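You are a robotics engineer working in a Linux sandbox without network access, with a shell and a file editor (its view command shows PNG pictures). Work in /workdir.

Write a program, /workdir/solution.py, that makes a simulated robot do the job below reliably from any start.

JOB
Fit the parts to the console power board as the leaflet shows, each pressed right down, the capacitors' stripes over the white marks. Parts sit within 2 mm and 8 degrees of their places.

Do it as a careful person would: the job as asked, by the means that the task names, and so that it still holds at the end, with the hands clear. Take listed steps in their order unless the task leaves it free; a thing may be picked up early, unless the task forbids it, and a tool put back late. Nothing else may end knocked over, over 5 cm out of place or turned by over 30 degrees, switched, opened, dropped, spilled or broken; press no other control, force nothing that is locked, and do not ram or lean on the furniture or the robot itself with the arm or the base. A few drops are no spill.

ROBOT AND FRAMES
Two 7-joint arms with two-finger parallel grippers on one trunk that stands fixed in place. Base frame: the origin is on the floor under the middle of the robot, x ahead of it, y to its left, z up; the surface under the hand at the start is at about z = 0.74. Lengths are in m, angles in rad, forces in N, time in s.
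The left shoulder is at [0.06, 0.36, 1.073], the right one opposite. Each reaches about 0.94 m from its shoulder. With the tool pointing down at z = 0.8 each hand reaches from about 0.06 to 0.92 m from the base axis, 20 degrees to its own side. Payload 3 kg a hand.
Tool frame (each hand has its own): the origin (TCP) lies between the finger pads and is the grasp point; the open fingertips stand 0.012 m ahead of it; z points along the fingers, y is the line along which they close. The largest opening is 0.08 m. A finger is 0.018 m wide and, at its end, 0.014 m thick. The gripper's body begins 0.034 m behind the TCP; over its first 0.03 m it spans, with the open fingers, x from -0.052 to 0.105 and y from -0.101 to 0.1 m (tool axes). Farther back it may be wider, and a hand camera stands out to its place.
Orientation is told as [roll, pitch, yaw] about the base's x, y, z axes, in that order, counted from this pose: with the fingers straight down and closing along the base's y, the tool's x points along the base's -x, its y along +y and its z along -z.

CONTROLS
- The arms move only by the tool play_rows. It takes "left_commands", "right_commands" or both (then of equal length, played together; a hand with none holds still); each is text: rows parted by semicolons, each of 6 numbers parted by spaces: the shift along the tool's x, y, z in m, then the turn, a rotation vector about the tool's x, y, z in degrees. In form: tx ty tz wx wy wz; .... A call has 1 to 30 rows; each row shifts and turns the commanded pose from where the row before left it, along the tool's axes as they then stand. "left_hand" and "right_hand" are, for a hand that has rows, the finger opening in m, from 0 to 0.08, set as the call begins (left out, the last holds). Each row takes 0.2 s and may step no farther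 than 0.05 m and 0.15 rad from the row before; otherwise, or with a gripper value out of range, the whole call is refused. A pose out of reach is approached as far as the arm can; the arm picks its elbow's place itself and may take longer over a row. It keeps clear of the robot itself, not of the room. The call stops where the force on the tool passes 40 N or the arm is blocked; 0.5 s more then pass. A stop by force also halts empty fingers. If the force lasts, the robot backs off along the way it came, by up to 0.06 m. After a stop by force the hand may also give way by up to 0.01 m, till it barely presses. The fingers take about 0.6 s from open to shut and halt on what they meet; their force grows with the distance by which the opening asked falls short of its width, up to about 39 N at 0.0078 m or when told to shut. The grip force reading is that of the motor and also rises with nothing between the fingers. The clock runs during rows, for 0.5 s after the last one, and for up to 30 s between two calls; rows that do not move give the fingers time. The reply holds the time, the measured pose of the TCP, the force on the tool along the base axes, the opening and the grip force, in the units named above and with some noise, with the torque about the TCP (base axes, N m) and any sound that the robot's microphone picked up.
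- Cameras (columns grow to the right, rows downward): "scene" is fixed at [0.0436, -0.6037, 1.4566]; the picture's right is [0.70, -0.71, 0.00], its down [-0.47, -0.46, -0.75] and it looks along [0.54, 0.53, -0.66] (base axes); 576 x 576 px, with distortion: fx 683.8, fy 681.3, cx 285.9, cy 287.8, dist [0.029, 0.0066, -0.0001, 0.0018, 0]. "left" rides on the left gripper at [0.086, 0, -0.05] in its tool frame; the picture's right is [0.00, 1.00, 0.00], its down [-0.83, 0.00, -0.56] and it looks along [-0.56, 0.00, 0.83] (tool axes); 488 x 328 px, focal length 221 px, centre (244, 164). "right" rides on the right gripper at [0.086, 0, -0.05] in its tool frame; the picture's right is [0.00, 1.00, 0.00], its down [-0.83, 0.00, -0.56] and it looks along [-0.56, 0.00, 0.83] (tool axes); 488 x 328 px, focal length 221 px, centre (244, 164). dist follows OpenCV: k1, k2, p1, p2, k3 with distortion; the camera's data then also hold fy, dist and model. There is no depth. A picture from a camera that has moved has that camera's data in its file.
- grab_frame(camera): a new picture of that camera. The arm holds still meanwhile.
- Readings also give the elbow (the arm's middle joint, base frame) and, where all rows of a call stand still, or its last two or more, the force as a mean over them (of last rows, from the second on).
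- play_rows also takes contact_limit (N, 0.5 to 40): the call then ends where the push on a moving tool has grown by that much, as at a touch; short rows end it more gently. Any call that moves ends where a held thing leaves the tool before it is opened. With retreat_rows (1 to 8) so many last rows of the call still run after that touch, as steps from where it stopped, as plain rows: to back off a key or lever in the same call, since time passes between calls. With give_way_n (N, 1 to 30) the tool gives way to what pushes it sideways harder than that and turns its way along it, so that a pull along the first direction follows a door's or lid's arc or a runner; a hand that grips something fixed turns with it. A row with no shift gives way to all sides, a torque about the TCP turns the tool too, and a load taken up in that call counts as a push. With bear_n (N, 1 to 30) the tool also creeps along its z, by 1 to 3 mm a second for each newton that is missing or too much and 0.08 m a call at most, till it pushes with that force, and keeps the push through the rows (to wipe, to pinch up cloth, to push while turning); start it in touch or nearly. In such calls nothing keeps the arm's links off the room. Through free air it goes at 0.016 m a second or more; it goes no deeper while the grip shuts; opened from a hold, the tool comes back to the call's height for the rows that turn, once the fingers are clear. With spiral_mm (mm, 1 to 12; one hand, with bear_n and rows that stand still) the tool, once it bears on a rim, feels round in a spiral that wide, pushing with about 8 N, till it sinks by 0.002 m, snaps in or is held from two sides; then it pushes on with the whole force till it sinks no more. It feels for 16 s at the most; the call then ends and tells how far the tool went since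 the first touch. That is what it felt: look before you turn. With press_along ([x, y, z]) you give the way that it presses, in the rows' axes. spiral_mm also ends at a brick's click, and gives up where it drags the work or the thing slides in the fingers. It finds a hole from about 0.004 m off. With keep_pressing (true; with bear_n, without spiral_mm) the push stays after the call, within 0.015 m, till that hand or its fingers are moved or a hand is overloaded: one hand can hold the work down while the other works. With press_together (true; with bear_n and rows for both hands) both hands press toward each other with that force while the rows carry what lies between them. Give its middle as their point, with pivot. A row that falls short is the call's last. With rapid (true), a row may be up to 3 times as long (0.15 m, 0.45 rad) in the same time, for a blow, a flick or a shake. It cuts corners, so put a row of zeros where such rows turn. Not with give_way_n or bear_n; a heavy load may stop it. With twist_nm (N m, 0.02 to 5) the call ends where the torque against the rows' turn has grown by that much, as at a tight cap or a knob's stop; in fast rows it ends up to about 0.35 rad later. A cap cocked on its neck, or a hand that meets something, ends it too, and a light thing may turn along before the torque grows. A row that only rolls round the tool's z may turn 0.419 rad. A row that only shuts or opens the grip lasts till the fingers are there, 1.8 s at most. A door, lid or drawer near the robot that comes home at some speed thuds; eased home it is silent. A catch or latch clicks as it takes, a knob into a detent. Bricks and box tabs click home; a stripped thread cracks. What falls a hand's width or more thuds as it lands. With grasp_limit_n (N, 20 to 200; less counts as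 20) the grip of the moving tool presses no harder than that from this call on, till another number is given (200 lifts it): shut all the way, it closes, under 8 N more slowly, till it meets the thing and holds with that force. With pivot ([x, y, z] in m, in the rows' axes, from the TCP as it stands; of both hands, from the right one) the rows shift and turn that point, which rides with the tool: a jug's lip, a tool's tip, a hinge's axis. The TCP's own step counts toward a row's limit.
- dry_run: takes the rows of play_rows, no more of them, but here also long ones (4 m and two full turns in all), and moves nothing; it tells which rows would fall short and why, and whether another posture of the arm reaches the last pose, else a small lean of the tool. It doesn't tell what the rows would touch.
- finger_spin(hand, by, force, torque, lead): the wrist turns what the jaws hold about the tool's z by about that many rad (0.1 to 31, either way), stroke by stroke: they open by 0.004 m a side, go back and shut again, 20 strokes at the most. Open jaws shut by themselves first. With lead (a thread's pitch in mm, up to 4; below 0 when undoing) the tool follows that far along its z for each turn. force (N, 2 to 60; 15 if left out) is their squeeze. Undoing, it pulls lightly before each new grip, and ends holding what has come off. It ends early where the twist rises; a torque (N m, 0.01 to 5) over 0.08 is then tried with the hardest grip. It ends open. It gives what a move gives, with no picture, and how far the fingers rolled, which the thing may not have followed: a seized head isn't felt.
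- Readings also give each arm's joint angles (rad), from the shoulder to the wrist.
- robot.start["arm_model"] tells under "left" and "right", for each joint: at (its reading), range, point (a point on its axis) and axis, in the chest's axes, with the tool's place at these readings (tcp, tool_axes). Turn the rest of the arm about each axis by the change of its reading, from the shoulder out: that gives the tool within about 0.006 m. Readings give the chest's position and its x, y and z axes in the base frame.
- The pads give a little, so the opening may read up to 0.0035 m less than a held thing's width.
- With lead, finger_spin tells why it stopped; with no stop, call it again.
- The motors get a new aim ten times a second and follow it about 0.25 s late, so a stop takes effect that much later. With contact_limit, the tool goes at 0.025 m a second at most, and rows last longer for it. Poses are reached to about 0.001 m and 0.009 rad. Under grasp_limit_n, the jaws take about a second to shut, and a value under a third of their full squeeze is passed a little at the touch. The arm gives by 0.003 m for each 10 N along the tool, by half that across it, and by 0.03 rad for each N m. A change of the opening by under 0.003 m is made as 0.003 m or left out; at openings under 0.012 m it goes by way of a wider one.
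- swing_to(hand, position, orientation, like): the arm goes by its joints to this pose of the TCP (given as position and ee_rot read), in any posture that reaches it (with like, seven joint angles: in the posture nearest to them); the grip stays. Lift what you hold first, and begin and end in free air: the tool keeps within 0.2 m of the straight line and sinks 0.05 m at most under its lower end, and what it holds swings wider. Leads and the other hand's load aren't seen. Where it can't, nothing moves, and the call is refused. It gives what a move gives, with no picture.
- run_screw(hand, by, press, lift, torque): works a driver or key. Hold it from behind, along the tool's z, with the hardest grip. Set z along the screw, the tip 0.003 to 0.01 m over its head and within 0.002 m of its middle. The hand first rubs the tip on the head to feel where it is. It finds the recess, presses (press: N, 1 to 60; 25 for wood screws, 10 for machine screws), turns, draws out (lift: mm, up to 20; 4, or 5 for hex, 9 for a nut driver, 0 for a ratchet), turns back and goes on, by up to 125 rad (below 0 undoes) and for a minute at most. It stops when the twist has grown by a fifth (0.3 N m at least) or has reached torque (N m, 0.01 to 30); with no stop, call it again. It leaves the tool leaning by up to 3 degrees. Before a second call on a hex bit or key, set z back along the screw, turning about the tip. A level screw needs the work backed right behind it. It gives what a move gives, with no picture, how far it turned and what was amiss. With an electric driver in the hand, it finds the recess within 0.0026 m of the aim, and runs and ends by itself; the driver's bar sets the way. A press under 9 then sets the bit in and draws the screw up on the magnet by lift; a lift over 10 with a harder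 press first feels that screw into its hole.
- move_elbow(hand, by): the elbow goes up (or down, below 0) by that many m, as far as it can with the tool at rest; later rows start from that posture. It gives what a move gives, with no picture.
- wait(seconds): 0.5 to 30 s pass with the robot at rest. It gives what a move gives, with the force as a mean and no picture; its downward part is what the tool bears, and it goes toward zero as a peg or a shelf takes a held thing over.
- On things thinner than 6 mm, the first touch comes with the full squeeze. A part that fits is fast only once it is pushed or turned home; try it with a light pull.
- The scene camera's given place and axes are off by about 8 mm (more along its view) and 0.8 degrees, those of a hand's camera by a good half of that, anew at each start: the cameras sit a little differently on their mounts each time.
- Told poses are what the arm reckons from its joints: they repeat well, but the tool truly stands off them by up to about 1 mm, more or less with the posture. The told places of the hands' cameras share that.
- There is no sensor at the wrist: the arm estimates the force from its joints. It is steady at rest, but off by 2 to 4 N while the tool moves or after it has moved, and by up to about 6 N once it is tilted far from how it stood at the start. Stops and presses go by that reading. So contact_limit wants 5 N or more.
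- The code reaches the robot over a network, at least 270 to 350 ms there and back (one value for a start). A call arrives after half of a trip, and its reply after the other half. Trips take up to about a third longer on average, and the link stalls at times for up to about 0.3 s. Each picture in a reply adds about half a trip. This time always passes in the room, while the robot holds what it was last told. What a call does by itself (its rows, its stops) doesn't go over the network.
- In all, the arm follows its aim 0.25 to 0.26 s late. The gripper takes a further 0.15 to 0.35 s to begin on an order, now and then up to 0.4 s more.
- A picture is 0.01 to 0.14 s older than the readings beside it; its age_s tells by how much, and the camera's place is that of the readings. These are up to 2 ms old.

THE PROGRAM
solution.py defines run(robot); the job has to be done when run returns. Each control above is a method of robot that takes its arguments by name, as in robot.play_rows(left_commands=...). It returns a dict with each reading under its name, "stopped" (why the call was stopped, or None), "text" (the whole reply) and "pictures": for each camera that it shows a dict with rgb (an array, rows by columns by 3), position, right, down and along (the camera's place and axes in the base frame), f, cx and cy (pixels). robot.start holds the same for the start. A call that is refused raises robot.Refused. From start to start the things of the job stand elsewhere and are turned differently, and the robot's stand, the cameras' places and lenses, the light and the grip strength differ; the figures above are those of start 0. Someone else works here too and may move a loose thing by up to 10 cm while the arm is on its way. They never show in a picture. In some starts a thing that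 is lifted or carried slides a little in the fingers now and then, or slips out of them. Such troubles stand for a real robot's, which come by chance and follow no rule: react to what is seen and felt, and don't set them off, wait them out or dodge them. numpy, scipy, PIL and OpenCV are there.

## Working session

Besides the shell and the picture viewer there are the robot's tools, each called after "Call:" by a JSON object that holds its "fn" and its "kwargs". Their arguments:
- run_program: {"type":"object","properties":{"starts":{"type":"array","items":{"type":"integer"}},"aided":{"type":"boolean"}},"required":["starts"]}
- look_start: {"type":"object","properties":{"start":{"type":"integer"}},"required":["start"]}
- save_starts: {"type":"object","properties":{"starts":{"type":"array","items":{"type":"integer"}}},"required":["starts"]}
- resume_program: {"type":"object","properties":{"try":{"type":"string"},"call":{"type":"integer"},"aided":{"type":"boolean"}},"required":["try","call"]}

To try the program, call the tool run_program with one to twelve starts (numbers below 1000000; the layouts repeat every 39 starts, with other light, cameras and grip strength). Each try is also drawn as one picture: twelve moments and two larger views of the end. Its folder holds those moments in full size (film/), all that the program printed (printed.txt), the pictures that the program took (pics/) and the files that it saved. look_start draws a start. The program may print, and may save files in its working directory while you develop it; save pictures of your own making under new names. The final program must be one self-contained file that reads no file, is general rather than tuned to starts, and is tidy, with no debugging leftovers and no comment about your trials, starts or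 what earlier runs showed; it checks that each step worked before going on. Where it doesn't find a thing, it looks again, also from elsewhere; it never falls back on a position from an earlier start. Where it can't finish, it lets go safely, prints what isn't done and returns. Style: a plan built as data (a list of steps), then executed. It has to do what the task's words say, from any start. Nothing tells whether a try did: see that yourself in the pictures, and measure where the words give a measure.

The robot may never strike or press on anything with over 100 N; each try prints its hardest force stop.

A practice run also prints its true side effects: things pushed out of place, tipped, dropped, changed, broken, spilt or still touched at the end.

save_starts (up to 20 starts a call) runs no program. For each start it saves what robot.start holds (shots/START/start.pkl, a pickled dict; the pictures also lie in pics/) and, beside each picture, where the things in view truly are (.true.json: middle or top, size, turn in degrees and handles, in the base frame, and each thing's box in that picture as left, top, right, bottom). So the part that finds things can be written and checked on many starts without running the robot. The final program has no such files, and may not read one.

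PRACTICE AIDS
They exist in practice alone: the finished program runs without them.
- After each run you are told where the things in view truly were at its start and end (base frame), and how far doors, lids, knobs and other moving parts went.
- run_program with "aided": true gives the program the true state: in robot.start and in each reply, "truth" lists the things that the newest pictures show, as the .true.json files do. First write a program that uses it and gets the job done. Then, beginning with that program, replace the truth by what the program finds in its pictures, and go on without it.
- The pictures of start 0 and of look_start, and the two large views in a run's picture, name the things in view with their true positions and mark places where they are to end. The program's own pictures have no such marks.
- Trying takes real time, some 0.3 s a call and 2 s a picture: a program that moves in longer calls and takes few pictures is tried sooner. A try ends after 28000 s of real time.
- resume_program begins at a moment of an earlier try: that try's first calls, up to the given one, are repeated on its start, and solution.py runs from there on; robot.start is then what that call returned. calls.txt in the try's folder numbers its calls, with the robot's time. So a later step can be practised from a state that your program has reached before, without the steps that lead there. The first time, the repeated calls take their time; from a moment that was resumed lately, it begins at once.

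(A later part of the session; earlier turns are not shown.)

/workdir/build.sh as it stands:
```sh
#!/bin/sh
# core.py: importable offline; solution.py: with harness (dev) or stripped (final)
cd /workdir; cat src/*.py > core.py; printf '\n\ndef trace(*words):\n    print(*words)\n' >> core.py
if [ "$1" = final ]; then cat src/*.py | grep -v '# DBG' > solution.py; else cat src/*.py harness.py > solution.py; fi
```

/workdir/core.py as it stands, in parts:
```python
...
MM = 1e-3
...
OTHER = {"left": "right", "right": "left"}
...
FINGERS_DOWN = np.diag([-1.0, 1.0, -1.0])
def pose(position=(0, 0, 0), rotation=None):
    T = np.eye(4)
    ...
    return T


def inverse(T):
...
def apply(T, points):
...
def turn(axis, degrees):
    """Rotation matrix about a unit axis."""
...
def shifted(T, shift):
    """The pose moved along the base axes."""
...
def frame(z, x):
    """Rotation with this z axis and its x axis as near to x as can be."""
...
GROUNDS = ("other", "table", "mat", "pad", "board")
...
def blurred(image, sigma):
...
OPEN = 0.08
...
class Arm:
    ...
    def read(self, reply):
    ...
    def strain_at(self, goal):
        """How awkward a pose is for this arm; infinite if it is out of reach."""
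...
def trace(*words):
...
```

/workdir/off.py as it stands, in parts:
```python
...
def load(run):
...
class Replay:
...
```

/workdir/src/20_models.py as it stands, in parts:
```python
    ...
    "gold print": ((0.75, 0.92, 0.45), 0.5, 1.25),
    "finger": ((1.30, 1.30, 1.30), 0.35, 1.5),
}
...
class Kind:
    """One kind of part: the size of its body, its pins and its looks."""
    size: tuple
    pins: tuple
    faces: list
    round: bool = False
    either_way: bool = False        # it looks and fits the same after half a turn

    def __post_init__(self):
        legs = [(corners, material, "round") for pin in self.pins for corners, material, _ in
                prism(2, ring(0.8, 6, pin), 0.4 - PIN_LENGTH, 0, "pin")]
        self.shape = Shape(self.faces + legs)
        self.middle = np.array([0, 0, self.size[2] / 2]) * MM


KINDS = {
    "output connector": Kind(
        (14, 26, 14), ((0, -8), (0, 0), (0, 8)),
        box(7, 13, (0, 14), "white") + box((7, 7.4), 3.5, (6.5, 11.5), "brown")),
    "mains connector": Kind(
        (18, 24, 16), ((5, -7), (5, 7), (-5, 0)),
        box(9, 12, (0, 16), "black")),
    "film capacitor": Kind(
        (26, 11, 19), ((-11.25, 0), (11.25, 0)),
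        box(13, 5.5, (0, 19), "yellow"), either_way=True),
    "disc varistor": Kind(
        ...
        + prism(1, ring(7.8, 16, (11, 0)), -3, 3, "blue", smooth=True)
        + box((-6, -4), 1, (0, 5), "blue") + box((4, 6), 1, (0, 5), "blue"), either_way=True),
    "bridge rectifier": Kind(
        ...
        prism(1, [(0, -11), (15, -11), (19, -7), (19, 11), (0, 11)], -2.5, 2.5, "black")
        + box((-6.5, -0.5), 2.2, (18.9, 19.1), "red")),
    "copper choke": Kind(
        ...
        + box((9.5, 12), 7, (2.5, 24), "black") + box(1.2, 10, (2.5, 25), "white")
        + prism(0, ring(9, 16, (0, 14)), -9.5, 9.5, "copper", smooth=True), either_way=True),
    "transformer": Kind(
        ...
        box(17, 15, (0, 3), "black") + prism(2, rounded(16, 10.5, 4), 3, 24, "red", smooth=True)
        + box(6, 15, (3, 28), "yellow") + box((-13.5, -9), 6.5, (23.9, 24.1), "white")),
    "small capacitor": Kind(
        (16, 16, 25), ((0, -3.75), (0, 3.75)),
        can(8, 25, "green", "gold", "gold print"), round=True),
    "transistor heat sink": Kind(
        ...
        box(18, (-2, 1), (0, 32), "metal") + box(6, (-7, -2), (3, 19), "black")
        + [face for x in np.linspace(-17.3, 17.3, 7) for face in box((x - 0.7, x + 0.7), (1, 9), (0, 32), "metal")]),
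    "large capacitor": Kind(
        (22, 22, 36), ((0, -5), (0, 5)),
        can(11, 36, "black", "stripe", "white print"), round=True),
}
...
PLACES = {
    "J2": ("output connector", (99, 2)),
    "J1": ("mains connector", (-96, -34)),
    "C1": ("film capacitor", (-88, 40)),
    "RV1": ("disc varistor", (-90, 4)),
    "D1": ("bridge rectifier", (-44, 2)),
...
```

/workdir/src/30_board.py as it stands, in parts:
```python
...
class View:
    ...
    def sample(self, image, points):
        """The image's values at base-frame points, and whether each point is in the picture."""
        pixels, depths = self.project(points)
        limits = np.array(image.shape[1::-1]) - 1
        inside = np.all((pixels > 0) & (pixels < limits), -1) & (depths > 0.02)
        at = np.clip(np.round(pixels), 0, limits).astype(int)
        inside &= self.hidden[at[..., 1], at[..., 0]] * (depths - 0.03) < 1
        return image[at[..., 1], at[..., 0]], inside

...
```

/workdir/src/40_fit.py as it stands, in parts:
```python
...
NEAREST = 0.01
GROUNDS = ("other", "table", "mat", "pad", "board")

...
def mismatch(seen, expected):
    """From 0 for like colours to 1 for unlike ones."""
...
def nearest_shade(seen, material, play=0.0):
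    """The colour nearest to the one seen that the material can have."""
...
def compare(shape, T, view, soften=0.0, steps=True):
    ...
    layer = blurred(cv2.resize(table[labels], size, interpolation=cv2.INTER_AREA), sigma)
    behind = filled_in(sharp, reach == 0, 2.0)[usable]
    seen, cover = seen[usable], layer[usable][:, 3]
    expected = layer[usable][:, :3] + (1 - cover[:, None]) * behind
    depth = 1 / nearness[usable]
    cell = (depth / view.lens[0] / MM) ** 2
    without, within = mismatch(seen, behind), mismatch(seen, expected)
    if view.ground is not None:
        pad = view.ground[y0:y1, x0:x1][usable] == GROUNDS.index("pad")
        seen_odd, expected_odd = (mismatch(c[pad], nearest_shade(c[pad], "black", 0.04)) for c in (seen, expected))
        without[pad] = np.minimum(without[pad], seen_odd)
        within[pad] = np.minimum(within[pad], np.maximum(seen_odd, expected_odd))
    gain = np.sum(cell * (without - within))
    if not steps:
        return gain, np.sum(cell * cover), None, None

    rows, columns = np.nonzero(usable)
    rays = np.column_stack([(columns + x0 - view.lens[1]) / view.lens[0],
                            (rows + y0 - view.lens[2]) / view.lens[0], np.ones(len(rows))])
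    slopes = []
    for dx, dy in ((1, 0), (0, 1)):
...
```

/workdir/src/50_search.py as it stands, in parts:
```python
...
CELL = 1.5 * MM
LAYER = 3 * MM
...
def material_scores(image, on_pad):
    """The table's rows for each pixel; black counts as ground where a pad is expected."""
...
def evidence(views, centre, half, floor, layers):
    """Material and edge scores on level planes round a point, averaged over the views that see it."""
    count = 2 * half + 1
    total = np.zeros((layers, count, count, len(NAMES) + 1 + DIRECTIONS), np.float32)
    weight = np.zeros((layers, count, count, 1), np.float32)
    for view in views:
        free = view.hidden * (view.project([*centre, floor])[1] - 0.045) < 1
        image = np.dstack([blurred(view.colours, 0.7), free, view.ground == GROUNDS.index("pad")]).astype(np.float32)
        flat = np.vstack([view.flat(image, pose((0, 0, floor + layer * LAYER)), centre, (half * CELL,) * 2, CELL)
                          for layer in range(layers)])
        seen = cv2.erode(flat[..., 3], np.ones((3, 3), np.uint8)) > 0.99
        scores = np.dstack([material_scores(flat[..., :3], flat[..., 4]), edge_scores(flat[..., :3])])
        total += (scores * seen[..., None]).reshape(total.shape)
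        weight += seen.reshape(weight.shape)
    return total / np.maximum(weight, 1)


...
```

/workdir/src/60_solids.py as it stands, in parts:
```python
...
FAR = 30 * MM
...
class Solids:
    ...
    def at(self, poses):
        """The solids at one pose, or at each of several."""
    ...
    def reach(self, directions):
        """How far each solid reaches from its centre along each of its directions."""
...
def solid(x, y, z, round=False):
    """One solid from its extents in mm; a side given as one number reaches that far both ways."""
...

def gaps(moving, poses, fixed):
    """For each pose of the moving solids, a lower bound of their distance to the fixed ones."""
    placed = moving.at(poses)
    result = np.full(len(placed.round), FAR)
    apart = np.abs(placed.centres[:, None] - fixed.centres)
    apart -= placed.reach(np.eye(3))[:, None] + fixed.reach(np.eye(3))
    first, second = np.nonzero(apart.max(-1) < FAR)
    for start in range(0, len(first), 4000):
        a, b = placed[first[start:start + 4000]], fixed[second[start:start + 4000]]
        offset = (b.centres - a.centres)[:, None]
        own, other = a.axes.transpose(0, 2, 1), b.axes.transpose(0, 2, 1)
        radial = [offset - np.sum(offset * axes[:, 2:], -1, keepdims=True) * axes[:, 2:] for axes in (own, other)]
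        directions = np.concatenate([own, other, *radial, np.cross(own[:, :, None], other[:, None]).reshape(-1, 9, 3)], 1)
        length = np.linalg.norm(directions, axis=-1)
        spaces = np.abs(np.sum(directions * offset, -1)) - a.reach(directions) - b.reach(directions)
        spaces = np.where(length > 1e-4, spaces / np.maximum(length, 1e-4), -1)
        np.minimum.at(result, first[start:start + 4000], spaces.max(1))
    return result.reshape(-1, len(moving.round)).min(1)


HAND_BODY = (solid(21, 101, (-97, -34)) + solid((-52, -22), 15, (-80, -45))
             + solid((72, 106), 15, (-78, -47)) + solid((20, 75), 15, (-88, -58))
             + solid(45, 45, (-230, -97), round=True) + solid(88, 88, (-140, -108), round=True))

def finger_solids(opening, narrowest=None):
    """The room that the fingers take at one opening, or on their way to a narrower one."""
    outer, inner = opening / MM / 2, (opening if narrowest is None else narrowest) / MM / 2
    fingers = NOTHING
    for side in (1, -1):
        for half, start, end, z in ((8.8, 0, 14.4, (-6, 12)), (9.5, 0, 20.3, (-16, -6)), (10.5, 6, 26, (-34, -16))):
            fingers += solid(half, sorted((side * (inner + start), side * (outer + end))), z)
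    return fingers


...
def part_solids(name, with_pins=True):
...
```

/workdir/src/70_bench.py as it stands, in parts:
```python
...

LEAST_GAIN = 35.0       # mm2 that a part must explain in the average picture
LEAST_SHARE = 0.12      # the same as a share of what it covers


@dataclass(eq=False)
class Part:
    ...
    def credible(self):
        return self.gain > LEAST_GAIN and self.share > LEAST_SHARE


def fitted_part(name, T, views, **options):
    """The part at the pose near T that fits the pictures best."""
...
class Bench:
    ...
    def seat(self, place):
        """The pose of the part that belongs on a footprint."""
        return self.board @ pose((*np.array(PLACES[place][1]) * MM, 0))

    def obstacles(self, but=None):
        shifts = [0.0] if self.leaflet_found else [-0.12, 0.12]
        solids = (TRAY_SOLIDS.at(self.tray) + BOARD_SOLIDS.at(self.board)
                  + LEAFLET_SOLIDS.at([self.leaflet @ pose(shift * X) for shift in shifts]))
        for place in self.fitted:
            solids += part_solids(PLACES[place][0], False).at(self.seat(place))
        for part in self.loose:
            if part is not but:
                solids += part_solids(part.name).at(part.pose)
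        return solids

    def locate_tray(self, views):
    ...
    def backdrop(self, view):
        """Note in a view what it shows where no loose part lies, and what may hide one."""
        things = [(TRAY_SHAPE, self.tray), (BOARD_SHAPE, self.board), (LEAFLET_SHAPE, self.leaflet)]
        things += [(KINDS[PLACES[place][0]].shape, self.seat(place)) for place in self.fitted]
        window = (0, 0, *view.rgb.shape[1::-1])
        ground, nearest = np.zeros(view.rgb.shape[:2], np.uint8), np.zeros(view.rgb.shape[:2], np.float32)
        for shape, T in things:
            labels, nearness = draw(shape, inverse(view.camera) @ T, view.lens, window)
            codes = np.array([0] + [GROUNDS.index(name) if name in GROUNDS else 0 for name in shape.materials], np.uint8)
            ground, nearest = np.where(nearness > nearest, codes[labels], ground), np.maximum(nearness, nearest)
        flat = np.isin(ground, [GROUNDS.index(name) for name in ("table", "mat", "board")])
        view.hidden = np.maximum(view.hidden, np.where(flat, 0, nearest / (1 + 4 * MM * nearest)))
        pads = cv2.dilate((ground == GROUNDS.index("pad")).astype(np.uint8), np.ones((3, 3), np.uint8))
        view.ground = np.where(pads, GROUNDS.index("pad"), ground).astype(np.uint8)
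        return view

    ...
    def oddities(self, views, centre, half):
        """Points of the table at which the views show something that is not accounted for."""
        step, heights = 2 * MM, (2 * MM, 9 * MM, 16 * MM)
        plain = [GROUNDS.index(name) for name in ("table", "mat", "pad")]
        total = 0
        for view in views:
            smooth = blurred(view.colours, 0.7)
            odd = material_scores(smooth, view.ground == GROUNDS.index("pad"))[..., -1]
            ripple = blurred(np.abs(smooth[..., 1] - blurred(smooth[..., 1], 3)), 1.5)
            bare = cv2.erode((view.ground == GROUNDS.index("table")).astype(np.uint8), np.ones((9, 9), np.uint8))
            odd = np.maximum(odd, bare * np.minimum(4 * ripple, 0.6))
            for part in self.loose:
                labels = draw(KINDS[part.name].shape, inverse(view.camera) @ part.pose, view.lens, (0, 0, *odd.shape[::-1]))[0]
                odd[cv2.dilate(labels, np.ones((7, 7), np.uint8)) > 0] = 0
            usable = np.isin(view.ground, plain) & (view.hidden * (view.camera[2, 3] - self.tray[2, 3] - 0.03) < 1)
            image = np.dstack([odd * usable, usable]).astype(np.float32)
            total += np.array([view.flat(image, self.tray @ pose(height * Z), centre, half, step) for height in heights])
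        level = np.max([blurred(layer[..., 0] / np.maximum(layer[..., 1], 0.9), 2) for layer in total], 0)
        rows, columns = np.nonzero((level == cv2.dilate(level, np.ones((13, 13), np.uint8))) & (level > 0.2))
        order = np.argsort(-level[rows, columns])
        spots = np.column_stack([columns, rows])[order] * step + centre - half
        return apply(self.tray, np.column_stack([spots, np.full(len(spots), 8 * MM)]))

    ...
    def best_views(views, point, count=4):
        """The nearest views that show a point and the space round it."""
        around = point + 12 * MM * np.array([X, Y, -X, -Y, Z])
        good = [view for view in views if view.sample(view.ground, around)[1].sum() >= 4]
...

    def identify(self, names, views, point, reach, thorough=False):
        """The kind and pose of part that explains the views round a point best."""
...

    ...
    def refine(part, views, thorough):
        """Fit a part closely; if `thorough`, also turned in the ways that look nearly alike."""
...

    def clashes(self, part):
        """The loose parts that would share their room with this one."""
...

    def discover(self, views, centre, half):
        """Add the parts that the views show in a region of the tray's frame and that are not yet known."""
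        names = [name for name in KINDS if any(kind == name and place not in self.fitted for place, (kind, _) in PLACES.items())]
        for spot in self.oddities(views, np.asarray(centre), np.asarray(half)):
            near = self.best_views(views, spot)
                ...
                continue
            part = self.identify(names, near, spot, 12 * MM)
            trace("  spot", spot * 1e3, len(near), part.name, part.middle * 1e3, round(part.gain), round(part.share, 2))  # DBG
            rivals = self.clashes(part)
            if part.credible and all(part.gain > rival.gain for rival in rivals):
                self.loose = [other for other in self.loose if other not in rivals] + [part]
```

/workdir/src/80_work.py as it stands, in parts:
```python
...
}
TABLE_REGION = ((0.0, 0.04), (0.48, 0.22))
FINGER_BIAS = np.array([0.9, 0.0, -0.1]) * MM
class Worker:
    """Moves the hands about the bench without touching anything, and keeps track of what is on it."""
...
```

View /workdir/v/a.png

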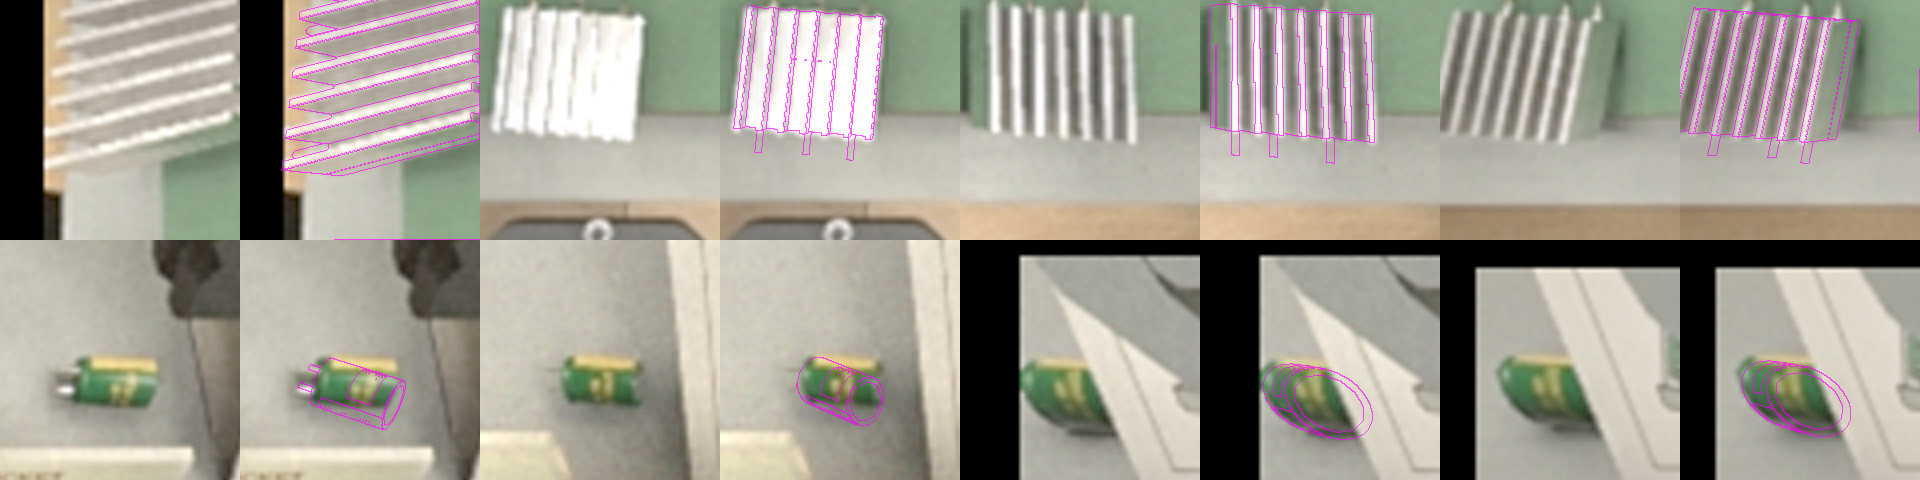

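```bash
cd /workdir && python3 - <<'E'
s=open('src/30_board.py').read()
s=s.replace("* (depths - 0.03) < 1","* depths < 1")
open('src/30_board.py','w').write(s)
s=open('src/50_search.py').read()
a=s.index("    for view in views:\n        free"); b=s.index("        scores = np.dstack([material_scores(flat")
s=s[:a]+'''    across = np.arange(-half, half + 1) * CELL
    grid = np.stack(np.meshgrid(floor + np.arange(layers) * LAYER, centre[1] + across, centre[0] + across, indexing="ij")[::-1], -1)
    for view in views:
        on_pad = view.ground == GROUNDS.index("pad")
        image = np.dstack([blurred(view.colours, 0.7), view.hidden + 1, on_pad]).astype(np.float32)
        flat = np.vstack([view.flat(image, pose((0, 0, floor + layer * LAYER)), centre, (half * CELL,) * 2, CELL)
                          for layer in range(layers)])
        depths = ((grid - view.camera[:3, 3]) @ view.camera[:3, 2]).reshape(flat.shape[:2])
        seen = (flat[..., 3] > 0.99) & ((flat[..., 3] - 1) * depths < 1)
        seen = cv2.erode(seen.astype(np.uint8), np.ones((3, 3), np.uint8))
'''+s[b:]
open('src/50_search.py','w').write(s)
s=open('src/70_bench.py').read()
a=s.index("        around = point + 12"); b=s.index("    def identify")
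s=s[:a]+'''        around = point + 12 * MM * np.array([X, Y, -X, -Y]) + 4 * MM * Z
        good = [view for view in views if view.sample(view.ground, around)[1].sum() >= 3]
        return sorted(good, key=lambda view: np.sum((view.camera[:3, 3] - point) ** 2) / (view.camera[2, 3] - point[2]))[:count]

'''+s[b:]
open('src/70_bench.py','w').write(s)
E
./build.sh; (python3 sv.py 008_start0 008_start4 -v > v/o1.txt & python3 sv.py 008_start6 008_start8 -v > v/o2.txt; wait); cat v/o1.txt v/o2.txt | grep -v "^board\|^tray" | awk '/spot/{ if ($(NF-1)<130) print; next} {print}'
```

```text
  spot [491.46  49.75 756.22] 4 small capacitor [489.9   46.12 756.65] 83 0.17
  spot [465.51 129.76 756.22] 3 disc varistor [465.24 129.27 766.95] 76 0.43
  spot [ 465.27 -262.24  756.22] 4 bridge rectifier [ 465.07 -249.78  767.21] 32 0.12
  spot [ 731.08 -564.4   756.22] 2 output connector [ 728.8  -560.74  757.22] 44 0.07
008_start0 err 1.2 MISS bridge rectifier [ 465. -250.  763.] 0; MISS small capacitor [ 654. -251.  756.] 90; leaf [ 3. -0.]; tray [ 0.4 -0.3  0.2]; EXTRA output connector [ 675. -231.  763.] 216 0.46
16.89215326309204
  spot [366.74 130.44 755.76] 4 disc varistor [364.99 129.72 766.54] 64 0.38
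  spot [ 364.11 -261.55  755.76] 4 bridge rectifier [ 365.01 -249.32  766.13] 38 0.14
  spot [ 647.62 -564.01  755.76] 2 output connector [ 648.19 -557.95  754.58] 83 0.12
  spot [ 662.06 -290.03  755.76] 1 output connector [ 650.   -292.34  753.37] 4 0.01
  spot [441.1  354.33 755.76] 2 transistor heat sink [447.43 362.07 755.26] 18 0.02
  spot [379.04 316.43 755.76] 2 output connector [368.81 326.95 746.29] 16 0.03
  spot [383.07 336.42 755.76] 2 output connector [367.42 325.59 752.9 ] 14 0.02
  spot [574.94 256.11 755.76] 2 output connector [567.93 248.14 750.13] 89 0.18
  spot [649.02 307.99 755.76] 2 output connector [648.02 296.7  752.51] 6 0.01
008_start4 err 1.1 OFF transistor heat sink [-1.  7. -2.] tilt 90/90; leaf [ 3. -3.]; tray [-0.6  0.4 -0.2]; EXTRA large capacitor [608. 172. 751.] 158 0.38; EXTRA output connector [ 648. -558.  755.] 83 0.12; EXTRA output connector [568. 248. 750.] 89 0.18; EXTRA output connector [589. -43. 752.] 136 0.26
19.561936378479004
  spot [ 704.05 -149.37  756.37] 4 small capacitor [ 704.68 -148.98  770.17] 110 0.25
  spot [565.92 230.58 756.37] 4 disc varistor [564.39 230.35 767.44] 72 0.42
  spot [703.92 230.63 756.37] 4 small capacitor [704.78 230.25 769.99] 102 0.23
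  spot [639.91 242.61 756.37] 4 large capacitor [635.63 230.92 774.74] 126 0.17
  spot [ 566.05 -161.42  756.37] 4 bridge rectifier [ 564.9  -148.32  767.66] 25 0.09
  spot [795.87 352.66 756.37] 2 transistor heat sink [788.2  345.43 746.68] 44 0.06
  spot [ 566.05 -143.42  756.37] 4 bridge rectifier [ 565.   -148.34  767.62] 26 0.09
  spot [765.84 452.65 756.37] 2 output connector [771.74 467.21 754.48] 25 0.04
  spot [797.84 450.66 756.37] 2 transistor heat sink [789.42 459.86 757.07] 41 0.04
  spot [ 630.07 -197.4   756.37] 4 bridge rectifier [ 640.42 -203.69  752.96] -3 -0.01
  spot [799.85 428.66 756.37] 2 output connector [810.46 442.24 754.28] 2 0.0
  spot [ 630.04 -129.4   756.37] 4 mains connector [ 625.79 -142.19  754.3 ] -4 -0.01
  spot [801.92 228.66 756.37] 2 output connector [796.54 210.84 748.9 ] 118 0.48
  spot [ 838.16 -463.32  756.37] 2 output connector [ 833.34 -460.31  757.38] 41 0.07
  spot [795.86 382.66 756.37] 2 output connector [807.23 373.99 753.97] 8 0.02
008_start6 err 1.3 MISS bridge rectifier [ 565. -150.  763.] 0; tray [-1.   0.6  0.4]; leaf [2. 1.]; EXTRA output connector [797. 211. 749.] 118 0.48
19.12492299079895
  spot [316.51  70.52 755.92] 4 small capacitor [319.57  70.05 755.8 ] 116 0.22
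  spot [366.73 180.42 755.92] 4 disc varistor [364.95 180.38 766.77] 73 0.41
  spot [532.78 206.09 755.92] 4 small capacitor [532.7  208.04 756.25] 97 0.2
  spot [ 526.   -191.89  755.92] 4 small capacitor [ 527.38 -190.69  755.22] 68 0.14
  spot [ 655.35 -520.15  755.92] 1 output connector [ 652.28 -532.05  746.97] 1 0.0
  spot [ 363.96 -211.58  755.92] 4 bridge rectifier [ 364.69 -198.61  767.08] 34 0.12
  spot [ 337.48 -453.53  755.92] 2 transistor heat sink [ 333.2  -439.89  744.24] 14 0.01
  spot [ 333.53 -431.52  755.92] 2 transistor heat sink [ 332.2  -438.42  744.77] 17 0.01
  spot [ 333.35 -519.52  755.92] 1 transistor heat sink [ 330.88 -529.68  746.86] 4 0.0
008_start8 err 0.9 MISS bridge rectifier [ 365. -200.  763.] 0; leaf [ 3. -0.]; tray [-0.7  0.3 -0.1]
16.948797941207886
```

```bash
cd /workdir && python3 - <<'E'
s=open('src/20_models.py').read()
s=s.replace('''    faces: list
    round: bool = False
    either_way: bool = False        # it looks and fits the same after half a turn

    def __post_init__(self):
''','''    faces: list
    distinct: float                 # the share of its outline that it usually explains in a picture
    round: bool = False
    either_way: bool = False        # it looks and fits the same after half a turn
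    flats: tuple = None             # the boxes whose sides the fingers meet, closing along x and along y

    def __post_init__(self):
        self.flats = self.flats or ((self.size[0] / 2, self.size[1] / 2, (0, self.size[2])),) * 2
''')
s=s.replace('''(6.5, 11.5), "brown")),''','''(6.5, 11.5), "brown"), 0.55),''')
s=s.replace('''(0, 16), "black")),''','''(0, 16), "black"), 0.3),''')
s=s.replace('''"yellow"), either_way=True),''','''"yellow"), 0.6, either_way=True),''')
s=s.replace('''(0, 5), "blue"), either_way=True),''','''(0, 5), "blue"), 0.4,
        either_way=True, flats=((9, 2, (9, 13)), (6.5, 3, (5, 18)))),''')
s=s.replace('''(18.9, 19.1), "red")),''','''(18.9, 19.1), "red"), 0.12,
        flats=((11, 2.5, (0, 15)), (11, 2.5, (0, 19)))),''')
s=s.replace('''"copper", smooth=True), either_way=True),''','''"copper", smooth=True), 0.4,
        either_way=True, flats=((12, 7, (0, 24)), (2, 10, (0, 25)))),''')
s=s.replace('''(23.9, 24.1), "white")),''','''(23.9, 24.1), "white"), 0.48,
        flats=((16, 7, (3, 24)), (6, 15, (0, 28)))),''')
s=s.replace('''"gold print"), round=True),''','''"gold print"), 0.2, round=True),''')
s=s.replace('''"white print"), round=True),''','''"white print"), 0.22, round=True),''')
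s=s.replace('''(0, 32), "metal")]),''','''(0, 32), "metal")], 0.4,
        flats=((18, (-2, 9), (0, 32)), (18, (-2, 9), (21, 32)))),''')
s=s.replace('''    "finger": (''','''    "grey": ((1.00, 0.99, 0.94), 0.1, 2.2),
    "finger": (''')
open('src/20_models.py','w').write(s)

s=open('src/40_fit.py').read()
a=s.index('        pad = view.ground[y0:y1'); b=s.index("    gain = np.sum(cell * (without")
s=s[:a]+'''        for ground, material in (("pad", "black"), ("other", "grey")):
            on = view.ground[y0:y1, x0:x1][usable] == GROUNDS.index(ground)
            seen_odd, expected_odd = (mismatch(c[on], nearest_shade(c[on], material, 0.04)) for c in (seen, expected))
            without[on] = np.minimum(without[on], seen_odd)
            within[on] = np.minimum(within[on], np.maximum(seen_odd, expected_odd))
'''+s[b:]
s=s.replace('GROUNDS = ("other", "table", "mat", "pad", "board")','GROUNDS = ("beyond", "other", "table", "mat", "pad", "board")')
open('src/40_fit.py','w').write(s)

s=open('src/70_bench.py').read()
s=s.replace('''LEAST_GAIN = 35.0       # mm2 that a part must explain in the average picture
LEAST_SHARE = 0.12      # the same as a share of what it covers

''','')
s=s.replace("return self.gain > LEAST_GAIN and self.share > LEAST_SHARE","return self.gain > 15 and self.share > 0.45 * KINDS[self.name].distinct")
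s=s.replace('''            codes = np.array([0] + [GROUNDS.index(name) if name in GROUNDS else 0 for name in shape.materials], np.uint8)
''','''            codes = np.array([0] + [GROUNDS.index(name if name in GROUNDS else "other") for name in shape.materials], np.uint8)
''')
s=s.replace('''        pads = cv2.dilate((ground == GROUNDS.index("pad")).astype(np.uint8), np.ones((3, 3), np.uint8))
        view.ground = np.where(pads, GROUNDS.index("pad"), ground).astype(np.uint8)
''','''        view.ground = ground.copy()
        for name, width in (("other", 7), ("pad", 3)):
            code = GROUNDS.index(name)
            view.ground[cv2.dilate((ground == code).astype(np.uint8), np.ones((width, width), np.uint8)) > 0] = code
''')
s=s.replace('''    def clashes(self''','''    def can_rest(self, part):
        """Whether a part lies on the fixed things, neither deep inside them nor in the air."""
        fixed = self.fixtures()
        return (gaps(part_solids(part.name, False), part.pose, fixed)[0] > -5 * MM
                and gaps(part_solids(part.name), part.pose, fixed)[0] < 6 * MM)

    def clashes(self''')
s=s.replace("if part.credible and all(","if part.credible and self.can_rest(part) and all(")
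s=s.replace('''    def obstacles(self, but=None):
''','''    def fixtures(self):
''').replace('''False).at(self.seat(place))
        for part in self.loose:
            if part is not but:
                solids += part_solids(part.name).at(part.pose)
        return solids
''','''False).at(self.seat(place))
        return solids

    def obstacles(self, but=None):
        return sum((part_solids(part.name).at(part.pose) for part in self.loose if part is not but), self.fixtures())
''')
s=s.replace("(*np.array(PLACES","(*np.array(PLACES")
s+='''
    def review(self, views, target):
        """Check the parts round a target against new, close views; return the target as it now lies, or None."""
        point = target.middle
        self.loose = [part for part in self.loose if part is not target]
        for part in list(self.loose):
            near = self.best_views(views, part.middle)
            if near and np.linalg.norm(part.middle - point) < 0.08:
                fresh = fitted_part(part.name, part.pose, near, stages=(1, 0.5, 0) if len(near) > 1 else ())
                self.loose.remove(part)
                self.loose += [fresh] if fresh.credible else []
        near, found = self.best_views(views, point), None
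        if len(near) > 1:
            kept = fitted_part(target.name, target.pose, near)
            found = max(kept, self.identify(self.wanted(), near, point, 7 * MM), key=lambda part: part.gain)
            found = self.refine(found, near, True)
            trace("  review", target.name, "->", found.name, found.middle * 1e3, found.pose[2, :3], round(kept.gain), round(found.gain), round(found.share, 2))  # DBG
        if found and found.credible and self.can_rest(found):
            self.loose = [part for part in self.loose if part not in self.clashes(found)] + [found]
        self.discover(views, apply(inverse(self.tray), point)[:2], (0.06, 0.06))
        return found if found in self.loose and found.name == target.name else None

    def wanted(self):
        """The kinds of the parts that are not yet fitted."""
        return list(dict.fromkeys(kind for place, (kind, _) in PLACES.items() if place not in self.fitted))
'''
s=s.replace('''        names = [name for name in KINDS if any(kind == name and place not in self.fitted for place, (kind, _) in PLACES.items())]
''','').replace("self.identify(names, near, spot","self.identify(self.wanted(), near, spot")
open('src/70_bench.py','w').write(s)

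s=open('src/60_solids.py').read()
s=s.replace('''def finger_solids(opening, narrowest=None):
    """The room that the fingers take at one opening, or on their way to a narrower one."""''','''@cache
def finger_solids(opening, narrowest=None, spare=0.0):
    """The room that the fingers take at one opening, or on their way to a narrower one; `spare` widens them."""''')
s=s.replace("fingers += solid(half, sorted","fingers += solid(half + spare / MM, sorted")
s=s.replace("def gaps(moving, poses, fixed):","def gaps(moving, poses, fixed, far=FAR):").replace("np.full(len(placed.round), FAR)","np.full(len(placed.round), far)").replace("apart.max(-1) < FAR","apart.max(-1) < far")
s=s.replace('''a lower bound of their distance to the fixed ones."""
    placed = moving.at(poses)
''','''a lower bound of their distance to the fixed ones, `far` at most."""
    placed = moving.at(poses)
    if not len(placed.round):
        return np.zeros(0)
    spans = placed.reach(np.eye(3))
    low, high = (placed.centres - spans).min(0) - far, (placed.centres + spans).max(0) + far
    fixed = fixed[np.all(np.abs(fixed.centres - (low + high) / 2) < fixed.reach(np.eye(3)) + (high - low) / 2, 1)]
''').replace("apart -= placed.reach(np.eye(3))[:, None] +","apart -= spans[:, None] +")
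open('src/60_solids.py','w').write(s)
s=open('src/80_work.py').read()
s=s.replace("(0.48, 0.22)","(0.456, 0.22)")
open('src/80_work.py','w').write(s)
E
cat > src/75_grasps.py <<'E'

# ---------------------------------------------------------------------------- choosing grasps

TIP = 12 * MM
NARROWEST = 13 * MM                         # the gripper takes a detour to any opening below this
PICK_PLAYS = ((7 * MM, 0.0), (5 * MM, 0.15), (3 * MM, 0.5), (2 * MM, 1.2))    # room beside each finger, and its cost
SEAT_PLAYS = ((5 * MM, 0.0), (3.5 * MM, 0.15), (2.2 * MM, 0.5))
SET_DOWN_COST = 6.0


@dataclass(eq=False)
class Grasp:
    """A way to hold a part: the tool's pose in the part's frame."""
    pose: np.ndarray
    width: float
    hold: float                 # from 0 to 1, how much of the pads bears on the part
    cost: float = 0.0
    opening: float = OPEN       # before it is taken, or after it is let go


class Flat:
    """A pair of opposite sides of a part: a frame midway between them, whose y is the closing direction."""

    def __init__(self, kind, angle):
        if kind.round:
            extents = solid(1, kind.size[0] / 2, (1, kind.size[2]))
        else:
            extents = solid(*kind.flats[round(angle / 90 + 1) % 2]).at(pose(rotation=turn(Z, -angle)))
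        self.half = extents.reach(np.eye(3))[0]
        self.frame = pose(rotation=turn(Z, angle)) @ pose(extents.centres[0])
        self.width = round(2 * self.half[1], 4)
        self.centred = 0.0 if kind.round else 0.02 / MM

    def grasps(self, directions, points):
        """Grasps with the fingers at these angles from straight down the part, and these grasp points (x, z)."""
        poses = np.array([pose((x, 0, z), turn(Y, angle) @ FINGERS_DOWN) for angle, (x, z) in zip(directions, points)])
        return [Grasp(self.frame @ T, self.width, hold) for T, hold in zip(poses, self.hold(poses))]

    def hold(self, poses):
        """How well pads at these poses in this frame cover the sides, if they come down a little amiss."""
        steps = (np.arange(12) + 0.5) / 6 - 1
        points = np.array([(x, 0, z) for x in steps * self.half[0] for z in steps * self.half[2]])
        x, _, z = np.moveaxis((points - poses[:, None, :3, 3]) @ poses[:, :3, :3], -1, 0) / MM
        inside = np.clip(np.minimum(6.5 - np.abs(x), np.minimum(9.5 - z, z + 6)) / 2 + 0.5, 0, 1)
        area = 4 * self.half[0] * self.half[2] / MM ** 2
        return np.minimum(inside.mean(1) * area / min(110, 0.42 * area), 1)


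def flats_of(kind):
    return [Flat(kind, angle) for angle in range(0, 360, 15 if kind.round else 90)]


@cache
def top_grasps(name):
    """Grasps from the top of a part, upright or leaning a little."""
    grasps = []
    for flat in flats_of(KINDS[name]):
        for lean in (0, 20, -20):
            back = turn(Y, lean)[[0, 2], 2]
            points = [(0, flat.half[2] - cover * MM + 3 * MM) + 9 * MM * back for cover in np.arange(6, 19.1, 1.5)]
            for grasp in flat.grasps([lean] * len(points), points):
                grasp.cost = 2.5 * (1 - grasp.hold) + 0.05 * abs(lean) + 4 * grasp.pose[2, 3]
                grasps += [grasp] if grasp.hold > 0.3 else []
    return grasps


def table_grasps(part):
    """Grasps that come down on a part as it lies."""
    kind, down = KINDS[part.name], -part.pose[2, :3]
    flats = flats_of(kind)
    if kind.round and abs(down[2]) < 0.9:
        flats = [Flat(kind, np.degrees(np.arctan2(down[1], down[0])) + half) for half in (0, 180)]
    grasps = []
    for flat in flats:
        x, y, z = down @ flat.frame[:3, :3]
        if abs(y) > 0.5:
            continue
        plumb = np.degrees(np.arctan2(-x, -z))
        square = 90 * round(plumb / 90)
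        across, along = (flat.half[[0, 2]] if square % 180 == 0 else flat.half[[2, 0]])
        sideways, back = turn(Y, square)[[0, 2]][:, [0, 2]].T
        offsets = np.arange(-across - 4 * MM, across + 4.1 * MM, 1.5 * MM) if square % 180 else np.arange(-2, 3) * 3 * MM
        if kind.round and square % 180 == 0:
            offsets = [0.0]
        depths = np.array([8, 6, 4.5, 3] if along < 2 * MM else [17, 14, 12, 10.5, 9, 7.5, 6, 4.5, 3.5]) * MM
        depths = depths[depths < max(2 * along, 9 * MM)] - (0 if along < 2 * MM else along)
        for lean in (0, 12, -12, 24, -24, 36, -36):
            if abs(square + lean - plumb) > 40 or (kind.round and square % 180 == 0 and abs(lean) in (12, 36)):
                continue
            shaft = 9 * MM * turn(Y, square + lean)[[0, 2], 2]
            points = [offset * sideways + (3 * MM - depth) * back + shaft for offset in offsets for depth in depths]
            for grasp, offset in zip(flat.grasps([square + lean] * len(points), points), np.repeat(offsets, len(depths))):
                grasp.cost = (1.2 * (1 - grasp.hold) + 0.012 * abs(lean) + 0.008 * abs(square + lean - plumb) + 2 * abs(y)
                              + (0 if square % 180 else 60 * abs(offset)))
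                grasps += [grasp] if grasp.hold > 0.22 else []
    return grasps


def with_room(grasps, part_pose, obstacles, plays):
    """Those grasps for which the hand has room at a pose of the part, each with the opening that there is room for."""
    kept = []
    for width in {grasp.width for grasp in grasps}:
        group = [grasp for grasp in grasps if grasp.width == width]
        poses = part_pose @ np.array([grasp.pose for grasp in group])
        body = gaps(HAND_BODY, poses, obstacles, 10 * MM)
        left = np.flatnonzero(body > 4 * MM)
        for play, cost in plays:
            opening = max(width + 2 * play, NARROWEST)
            fingers = finger_solids(opening, width, max(0.5 * play - 1.5 * MM, 0.0))
            free = gaps(fingers, poses[left], obstacles, 2 * MM) > 1.4 * MM
            kept += [replace(group[i], cost=group[i].cost + cost + 80 * (10 * MM - body[i]), opening=opening) for i in left[free]]
            left = left[~free]
    return sorted(kept, key=lambda grasp: grasp.cost)


def within_reach(arm, grasps, part_pose):
    """The grasps that an arm can reach, and leave upward, with the strain added to their cost."""
    strains, kept = {}, []
    for grasp in grasps:
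        T = part_pose @ grasp.pose
        key = tuple(np.round(T[:3, :3], 2).ravel())
        if key not in strains:
            strains[key] = max(arm.strain_at(shifted(T, lift * Z)) for lift in (-5 * MM, 0.06))
        kept += [replace(grasp, cost=grasp.cost + 1.5 * strains[key])] if np.isfinite(strains[key]) else []
    return sorted(kept, key=lambda grasp: grasp.cost)


def seats(bench, place):
    """The poses in which a part is right on its footprint."""
    halves = (0, 180) if KINDS[PLACES[place][0]].either_way else (0,)
    return [bench.seat(place) @ pose(rotation=turn(Z, half)) for half in halves]


def seatings(bench, arm, place, grasps):
    """The ways in which an arm can set a part on its footprint with these grasps: (grasp, seat), best first."""
    upright = [grasp for grasp in grasps if grasp.pose[2, 2] < -0.87]
    ways = [(grasp, seat) for seat in seats(bench, place)
            for grasp in within_reach(arm, with_room(upright, seat, bench.obstacles(), SEAT_PLAYS), seat)]
    return sorted(ways, key=lambda way: way[0].cost)


def best_pair(giving, taking):
    """The cheapest grasps of two hands on one part that leave each other room: (cost, giving, taking)."""
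    best = (np.inf, None, None)
    for width in {grasp.width for grasp in giving}:
        group = [grasp for grasp in giving if grasp.width == width]
        poses, costs = np.array([grasp.pose for grasp in group]), np.array([grasp.cost for grasp in group])
        fingers = finger_solids(max(width + 7 * MM, NARROWEST), width)
        for second in taking:
            left = np.flatnonzero(costs + second.cost < best[0])
            opening = max(second.width + 8 * MM, NARROWEST)
            other = finger_solids(opening, second.width).at(second.pose)
            left = left[gaps(fingers[[0, 3]], poses[left], other[[0, 3]], 2 * MM) > 1.6 * MM][:25]
            other += HAND_BODY.at(second.pose)
            left = left[gaps(fingers, poses[left], other, 2 * MM) > 1.6 * MM]
            left = left[gaps(HAND_BODY, poses[left], other, 4 * MM) > 3 * MM]
            if len(left):
                best = (costs[left[0]] + second.cost, group[left[0]], replace(second, opening=opening))
    return best


class Planner:
    """Chooses the hand and the grasp with which to take a part for one footprint."""

    def __init__(self, bench, arms, place):
        self.bench, self.arms, self.place = bench, arms, place
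        self.finals = {arm.hand: [grasp for grasp, _ in seatings(bench, arm, place, top_grasps(PLACES[place][0]))]
                       for arm in arms}

    def choose(self, part, only=None):
        """The cheapest way to begin: (cost, arm, grasp); the cost is infinite if the part cannot be taken."""
        roomy = with_room(table_grasps(part), part.pose, self.bench.obstacles(part), PICK_PLAYS)
        options = [(np.inf, None, None)]
        for arm in [only] if only else self.arms:
            grasps = within_reach(arm, roomy, part.pose)
            if not grasps:
                continue
            options.append((SET_DOWN_COST + grasps[0].cost, arm, grasps[0]))
            keen = [replace(grasp, cost=grasp.cost + 1.3 * (1 - grasp.hold) + 2.5 * np.hypot(*grasp.pose[:2, 2]))
                    for grasp in grasps]
            for direct, _ in seatings(self.bench, arm, self.place, keen)[:1]:
                options.append((direct.cost, arm, next(grasp for grasp in grasps if grasp.pose is direct.pose)))
            cost, giving, _ = best_pair([grasp for grasp in grasps if grasp.pose[2, 2] > -0.5], self.finals[OTHER[arm.hand]])
            options.append((cost, arm, giving))
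        return min(options, key=lambda option: option[0])
E
cat > t13.py <<'E'
from sv import *
ORDER=['J2','J1','C1','RV1','D1','L1','T1','C5','C4','C6','Q1','C2','C3']
for run in [a for a in sys.argv[1:] if a!='-v']:
    B,_=pickle.load(open(f'runs/{run}/bench.pkl','rb')); W=Worker(Replay(run,False)); out=[]; t00=time.time()
    for place in ORDER:
        t0=time.time(); P=Planner(B,W.arms,place); t1=time.time()
        C=[(P.choose(p),p) for p in B.loose if p.name==PLACES[place][0]]
        if not C: out.append(place+':none'); B.fitted.append(place); continue
        (c,arm,g),p=min(C,key=lambda x:x[0][0])
        out.append(f'{place}:{c:.1f}')
        if '-v' in sys.argv and g:
            _,_,tk=best_pair([g],P.finals[OTHER[arm.hand]])
            print(place,'%.2f'%c,arm.hand,'up',p.pose[2,:3].round(1),'A',g.pose[:3,3]*1e3,g.pose[:3,2],'h%.2f o%.0f/%.0f'%(g.hold,g.opening*1e3,g.width*1e3),'B',tk and (tk.pose[:3,3]*1e3,tk.pose[:3,0],'h%.2f'%tk.hold),'%.1f %.1f'%(t1-t0,time.time()-t1))
        B.loose.remove(p); B.fitted.append(place)
    print(run,' '.join(out),'%.0fs'%(time.time()-t00),flush=True)
E
./build.sh; (python3 sv.py 008_start0 008_start4 > v/o1.txt & python3 sv.py 008_start6 008_start8 > v/o2.txt; wait); cat v/o1.txt v/o2.txt; python3 t13.py 008_start0 -v | sed 's/array//g'; python3 t13.py 008_start4 008_start6 008_start8
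```

```text
008_start0 err 1.1 leaf [ 3. -0.]; tray [ 0.4 -0.3  0.2]
008_start4 err 1.1 OFF transistor heat sink [-1.  7. -2.] tilt 90/90; leaf [ 3. -3.]; tray [-0.6  0.4 -0.2]
008_start6 err 1.3 tray [-1.   0.6  0.4]; leaf [2. 1.]
008_start8 err 1.0 leaf [ 3. -0.]; tray [-0.7  0.3 -0.1]
J2 0.74 left up [ 1. -0.  0.] A [11.3  -0.    4.63] [-0.98  0.    0.21] h0.77 o40/26 B (([ 0. ,  0. , 15.5]), ([-0., -1.,  0.]), 'h0.94') 0.2 0.3
J1 0.85 right up [ 0. -0. -1.] A [3. 0. 0.] [-0.  0.  1.] h1.00 o30/24 B (([ 0. ,  0. , 14.5]), ([-0., -1.,  0.]), 'h1.00') 0.1 0.3
C1 0.14 right up [ 0. -0.  1.] A [ 0.  0. 19.] [ 0.  0. -1.] h1.00 o25/11 B None 0.2 0.5
RV1 0.16 right up [-0.1 -0.1  1. ] A [ 0.  0. 18.] [ 0.  0. -1.] h1.00 o20/6 B None 0.4 0.7
D1 0.03 left up [-0.  0.  1.] A [ 0.   0.  16.5] [ 0.  0. -1.] h1.00 o36/22 B None 0.1 0.6
L1 0.41 right up [ 0.  1. -0.] A [0.  5.  3.5] [-0. -1. -0.] h1.00 o38/24 B (([ 0.,  0., 25.]), ([-1.,  0.,  0.]), 'h0.91') 0.3 0.4
T1 0.05 right up [-0.  0.  1.] A [ 0.  0. 19.] [ 0.  0. -1.] h1.00 o46/32 B None 0.1 0.5
C5 1.14 right up [ 0.8 -0.6 -0. ] A [ 7.19 -5.08 -0.37] [-0.8   0.56  0.21] h0.32 o30/16 B (([ 0. ,  0. , 23.5]), ([-0.87, -0.5 ,  0.  ]), 'h1.00') 0.4 0.5
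C4 6.22 left up [-1.  -0.   0.2] A [-6.   -0.02 15.  ] [ 1.  0. -0.] h1.00 o26/16 B None 0.5 0.7
Q1 0.17 left up [-0.  1.  0.] A [ 0.  10.5  6.5] [-0. -1. -0.] h0.97 o50/36 B (([ 0. ,  3.5, 29. ]), ([-0., -1.,  0.]), 'h1.00') 0.1 0.3
C2 0.45 left up [-0.4  0.9 -0. ] A [-2.21  5.58  7.5 ] [ 0.37 -0.93 -0.  ] h0.88 o36/22 B (([ 0. ,  0. , 31.5]), ([-0., -1.,  0.]), 'h0.98') 0.8 1.2
C3 6.46 right up [ 1.  -0.2  0.1] A [ 7.31 -1.66 31.  ] [-0.98  0.22 -0.  ] h0.79 o32/22 B None 0.5 0.6
008_start0 J2:0.7 J1:0.9 C1:0.1 RV1:0.2 D1:0.0 L1:0.4 T1:0.0 C5:1.1 C4:6.2 C6:inf Q1:0.2 C2:0.5 C3:6.5 11s
008_start4 J2:0.7 J1:1.6 C1:2.9 RV1:0.2 D1:0.0 L1:0.4 T1:0.2 C5:1.1 C4:1.1 C6:inf Q1:0.2 C2:0.7 C3:6.2 11s
008_start6 J2:0.9 J1:0.3 C1:2.4 RV1:0.1 D1:0.1 L1:0.4 T1:0.0 C5:0.0 C4:0.0 C6:inf Q1:0.9 C2:0.1 C3:0.3 12s
008_start8 J2:2.8 J1:0.3 C1:1.2 RV1:0.2 D1:0.0 L1:1.2 T1:0.0 C5:0.8 C4:2.4 C6:inf Q1:0.4 C2:7.4 C3:inf 9s
```

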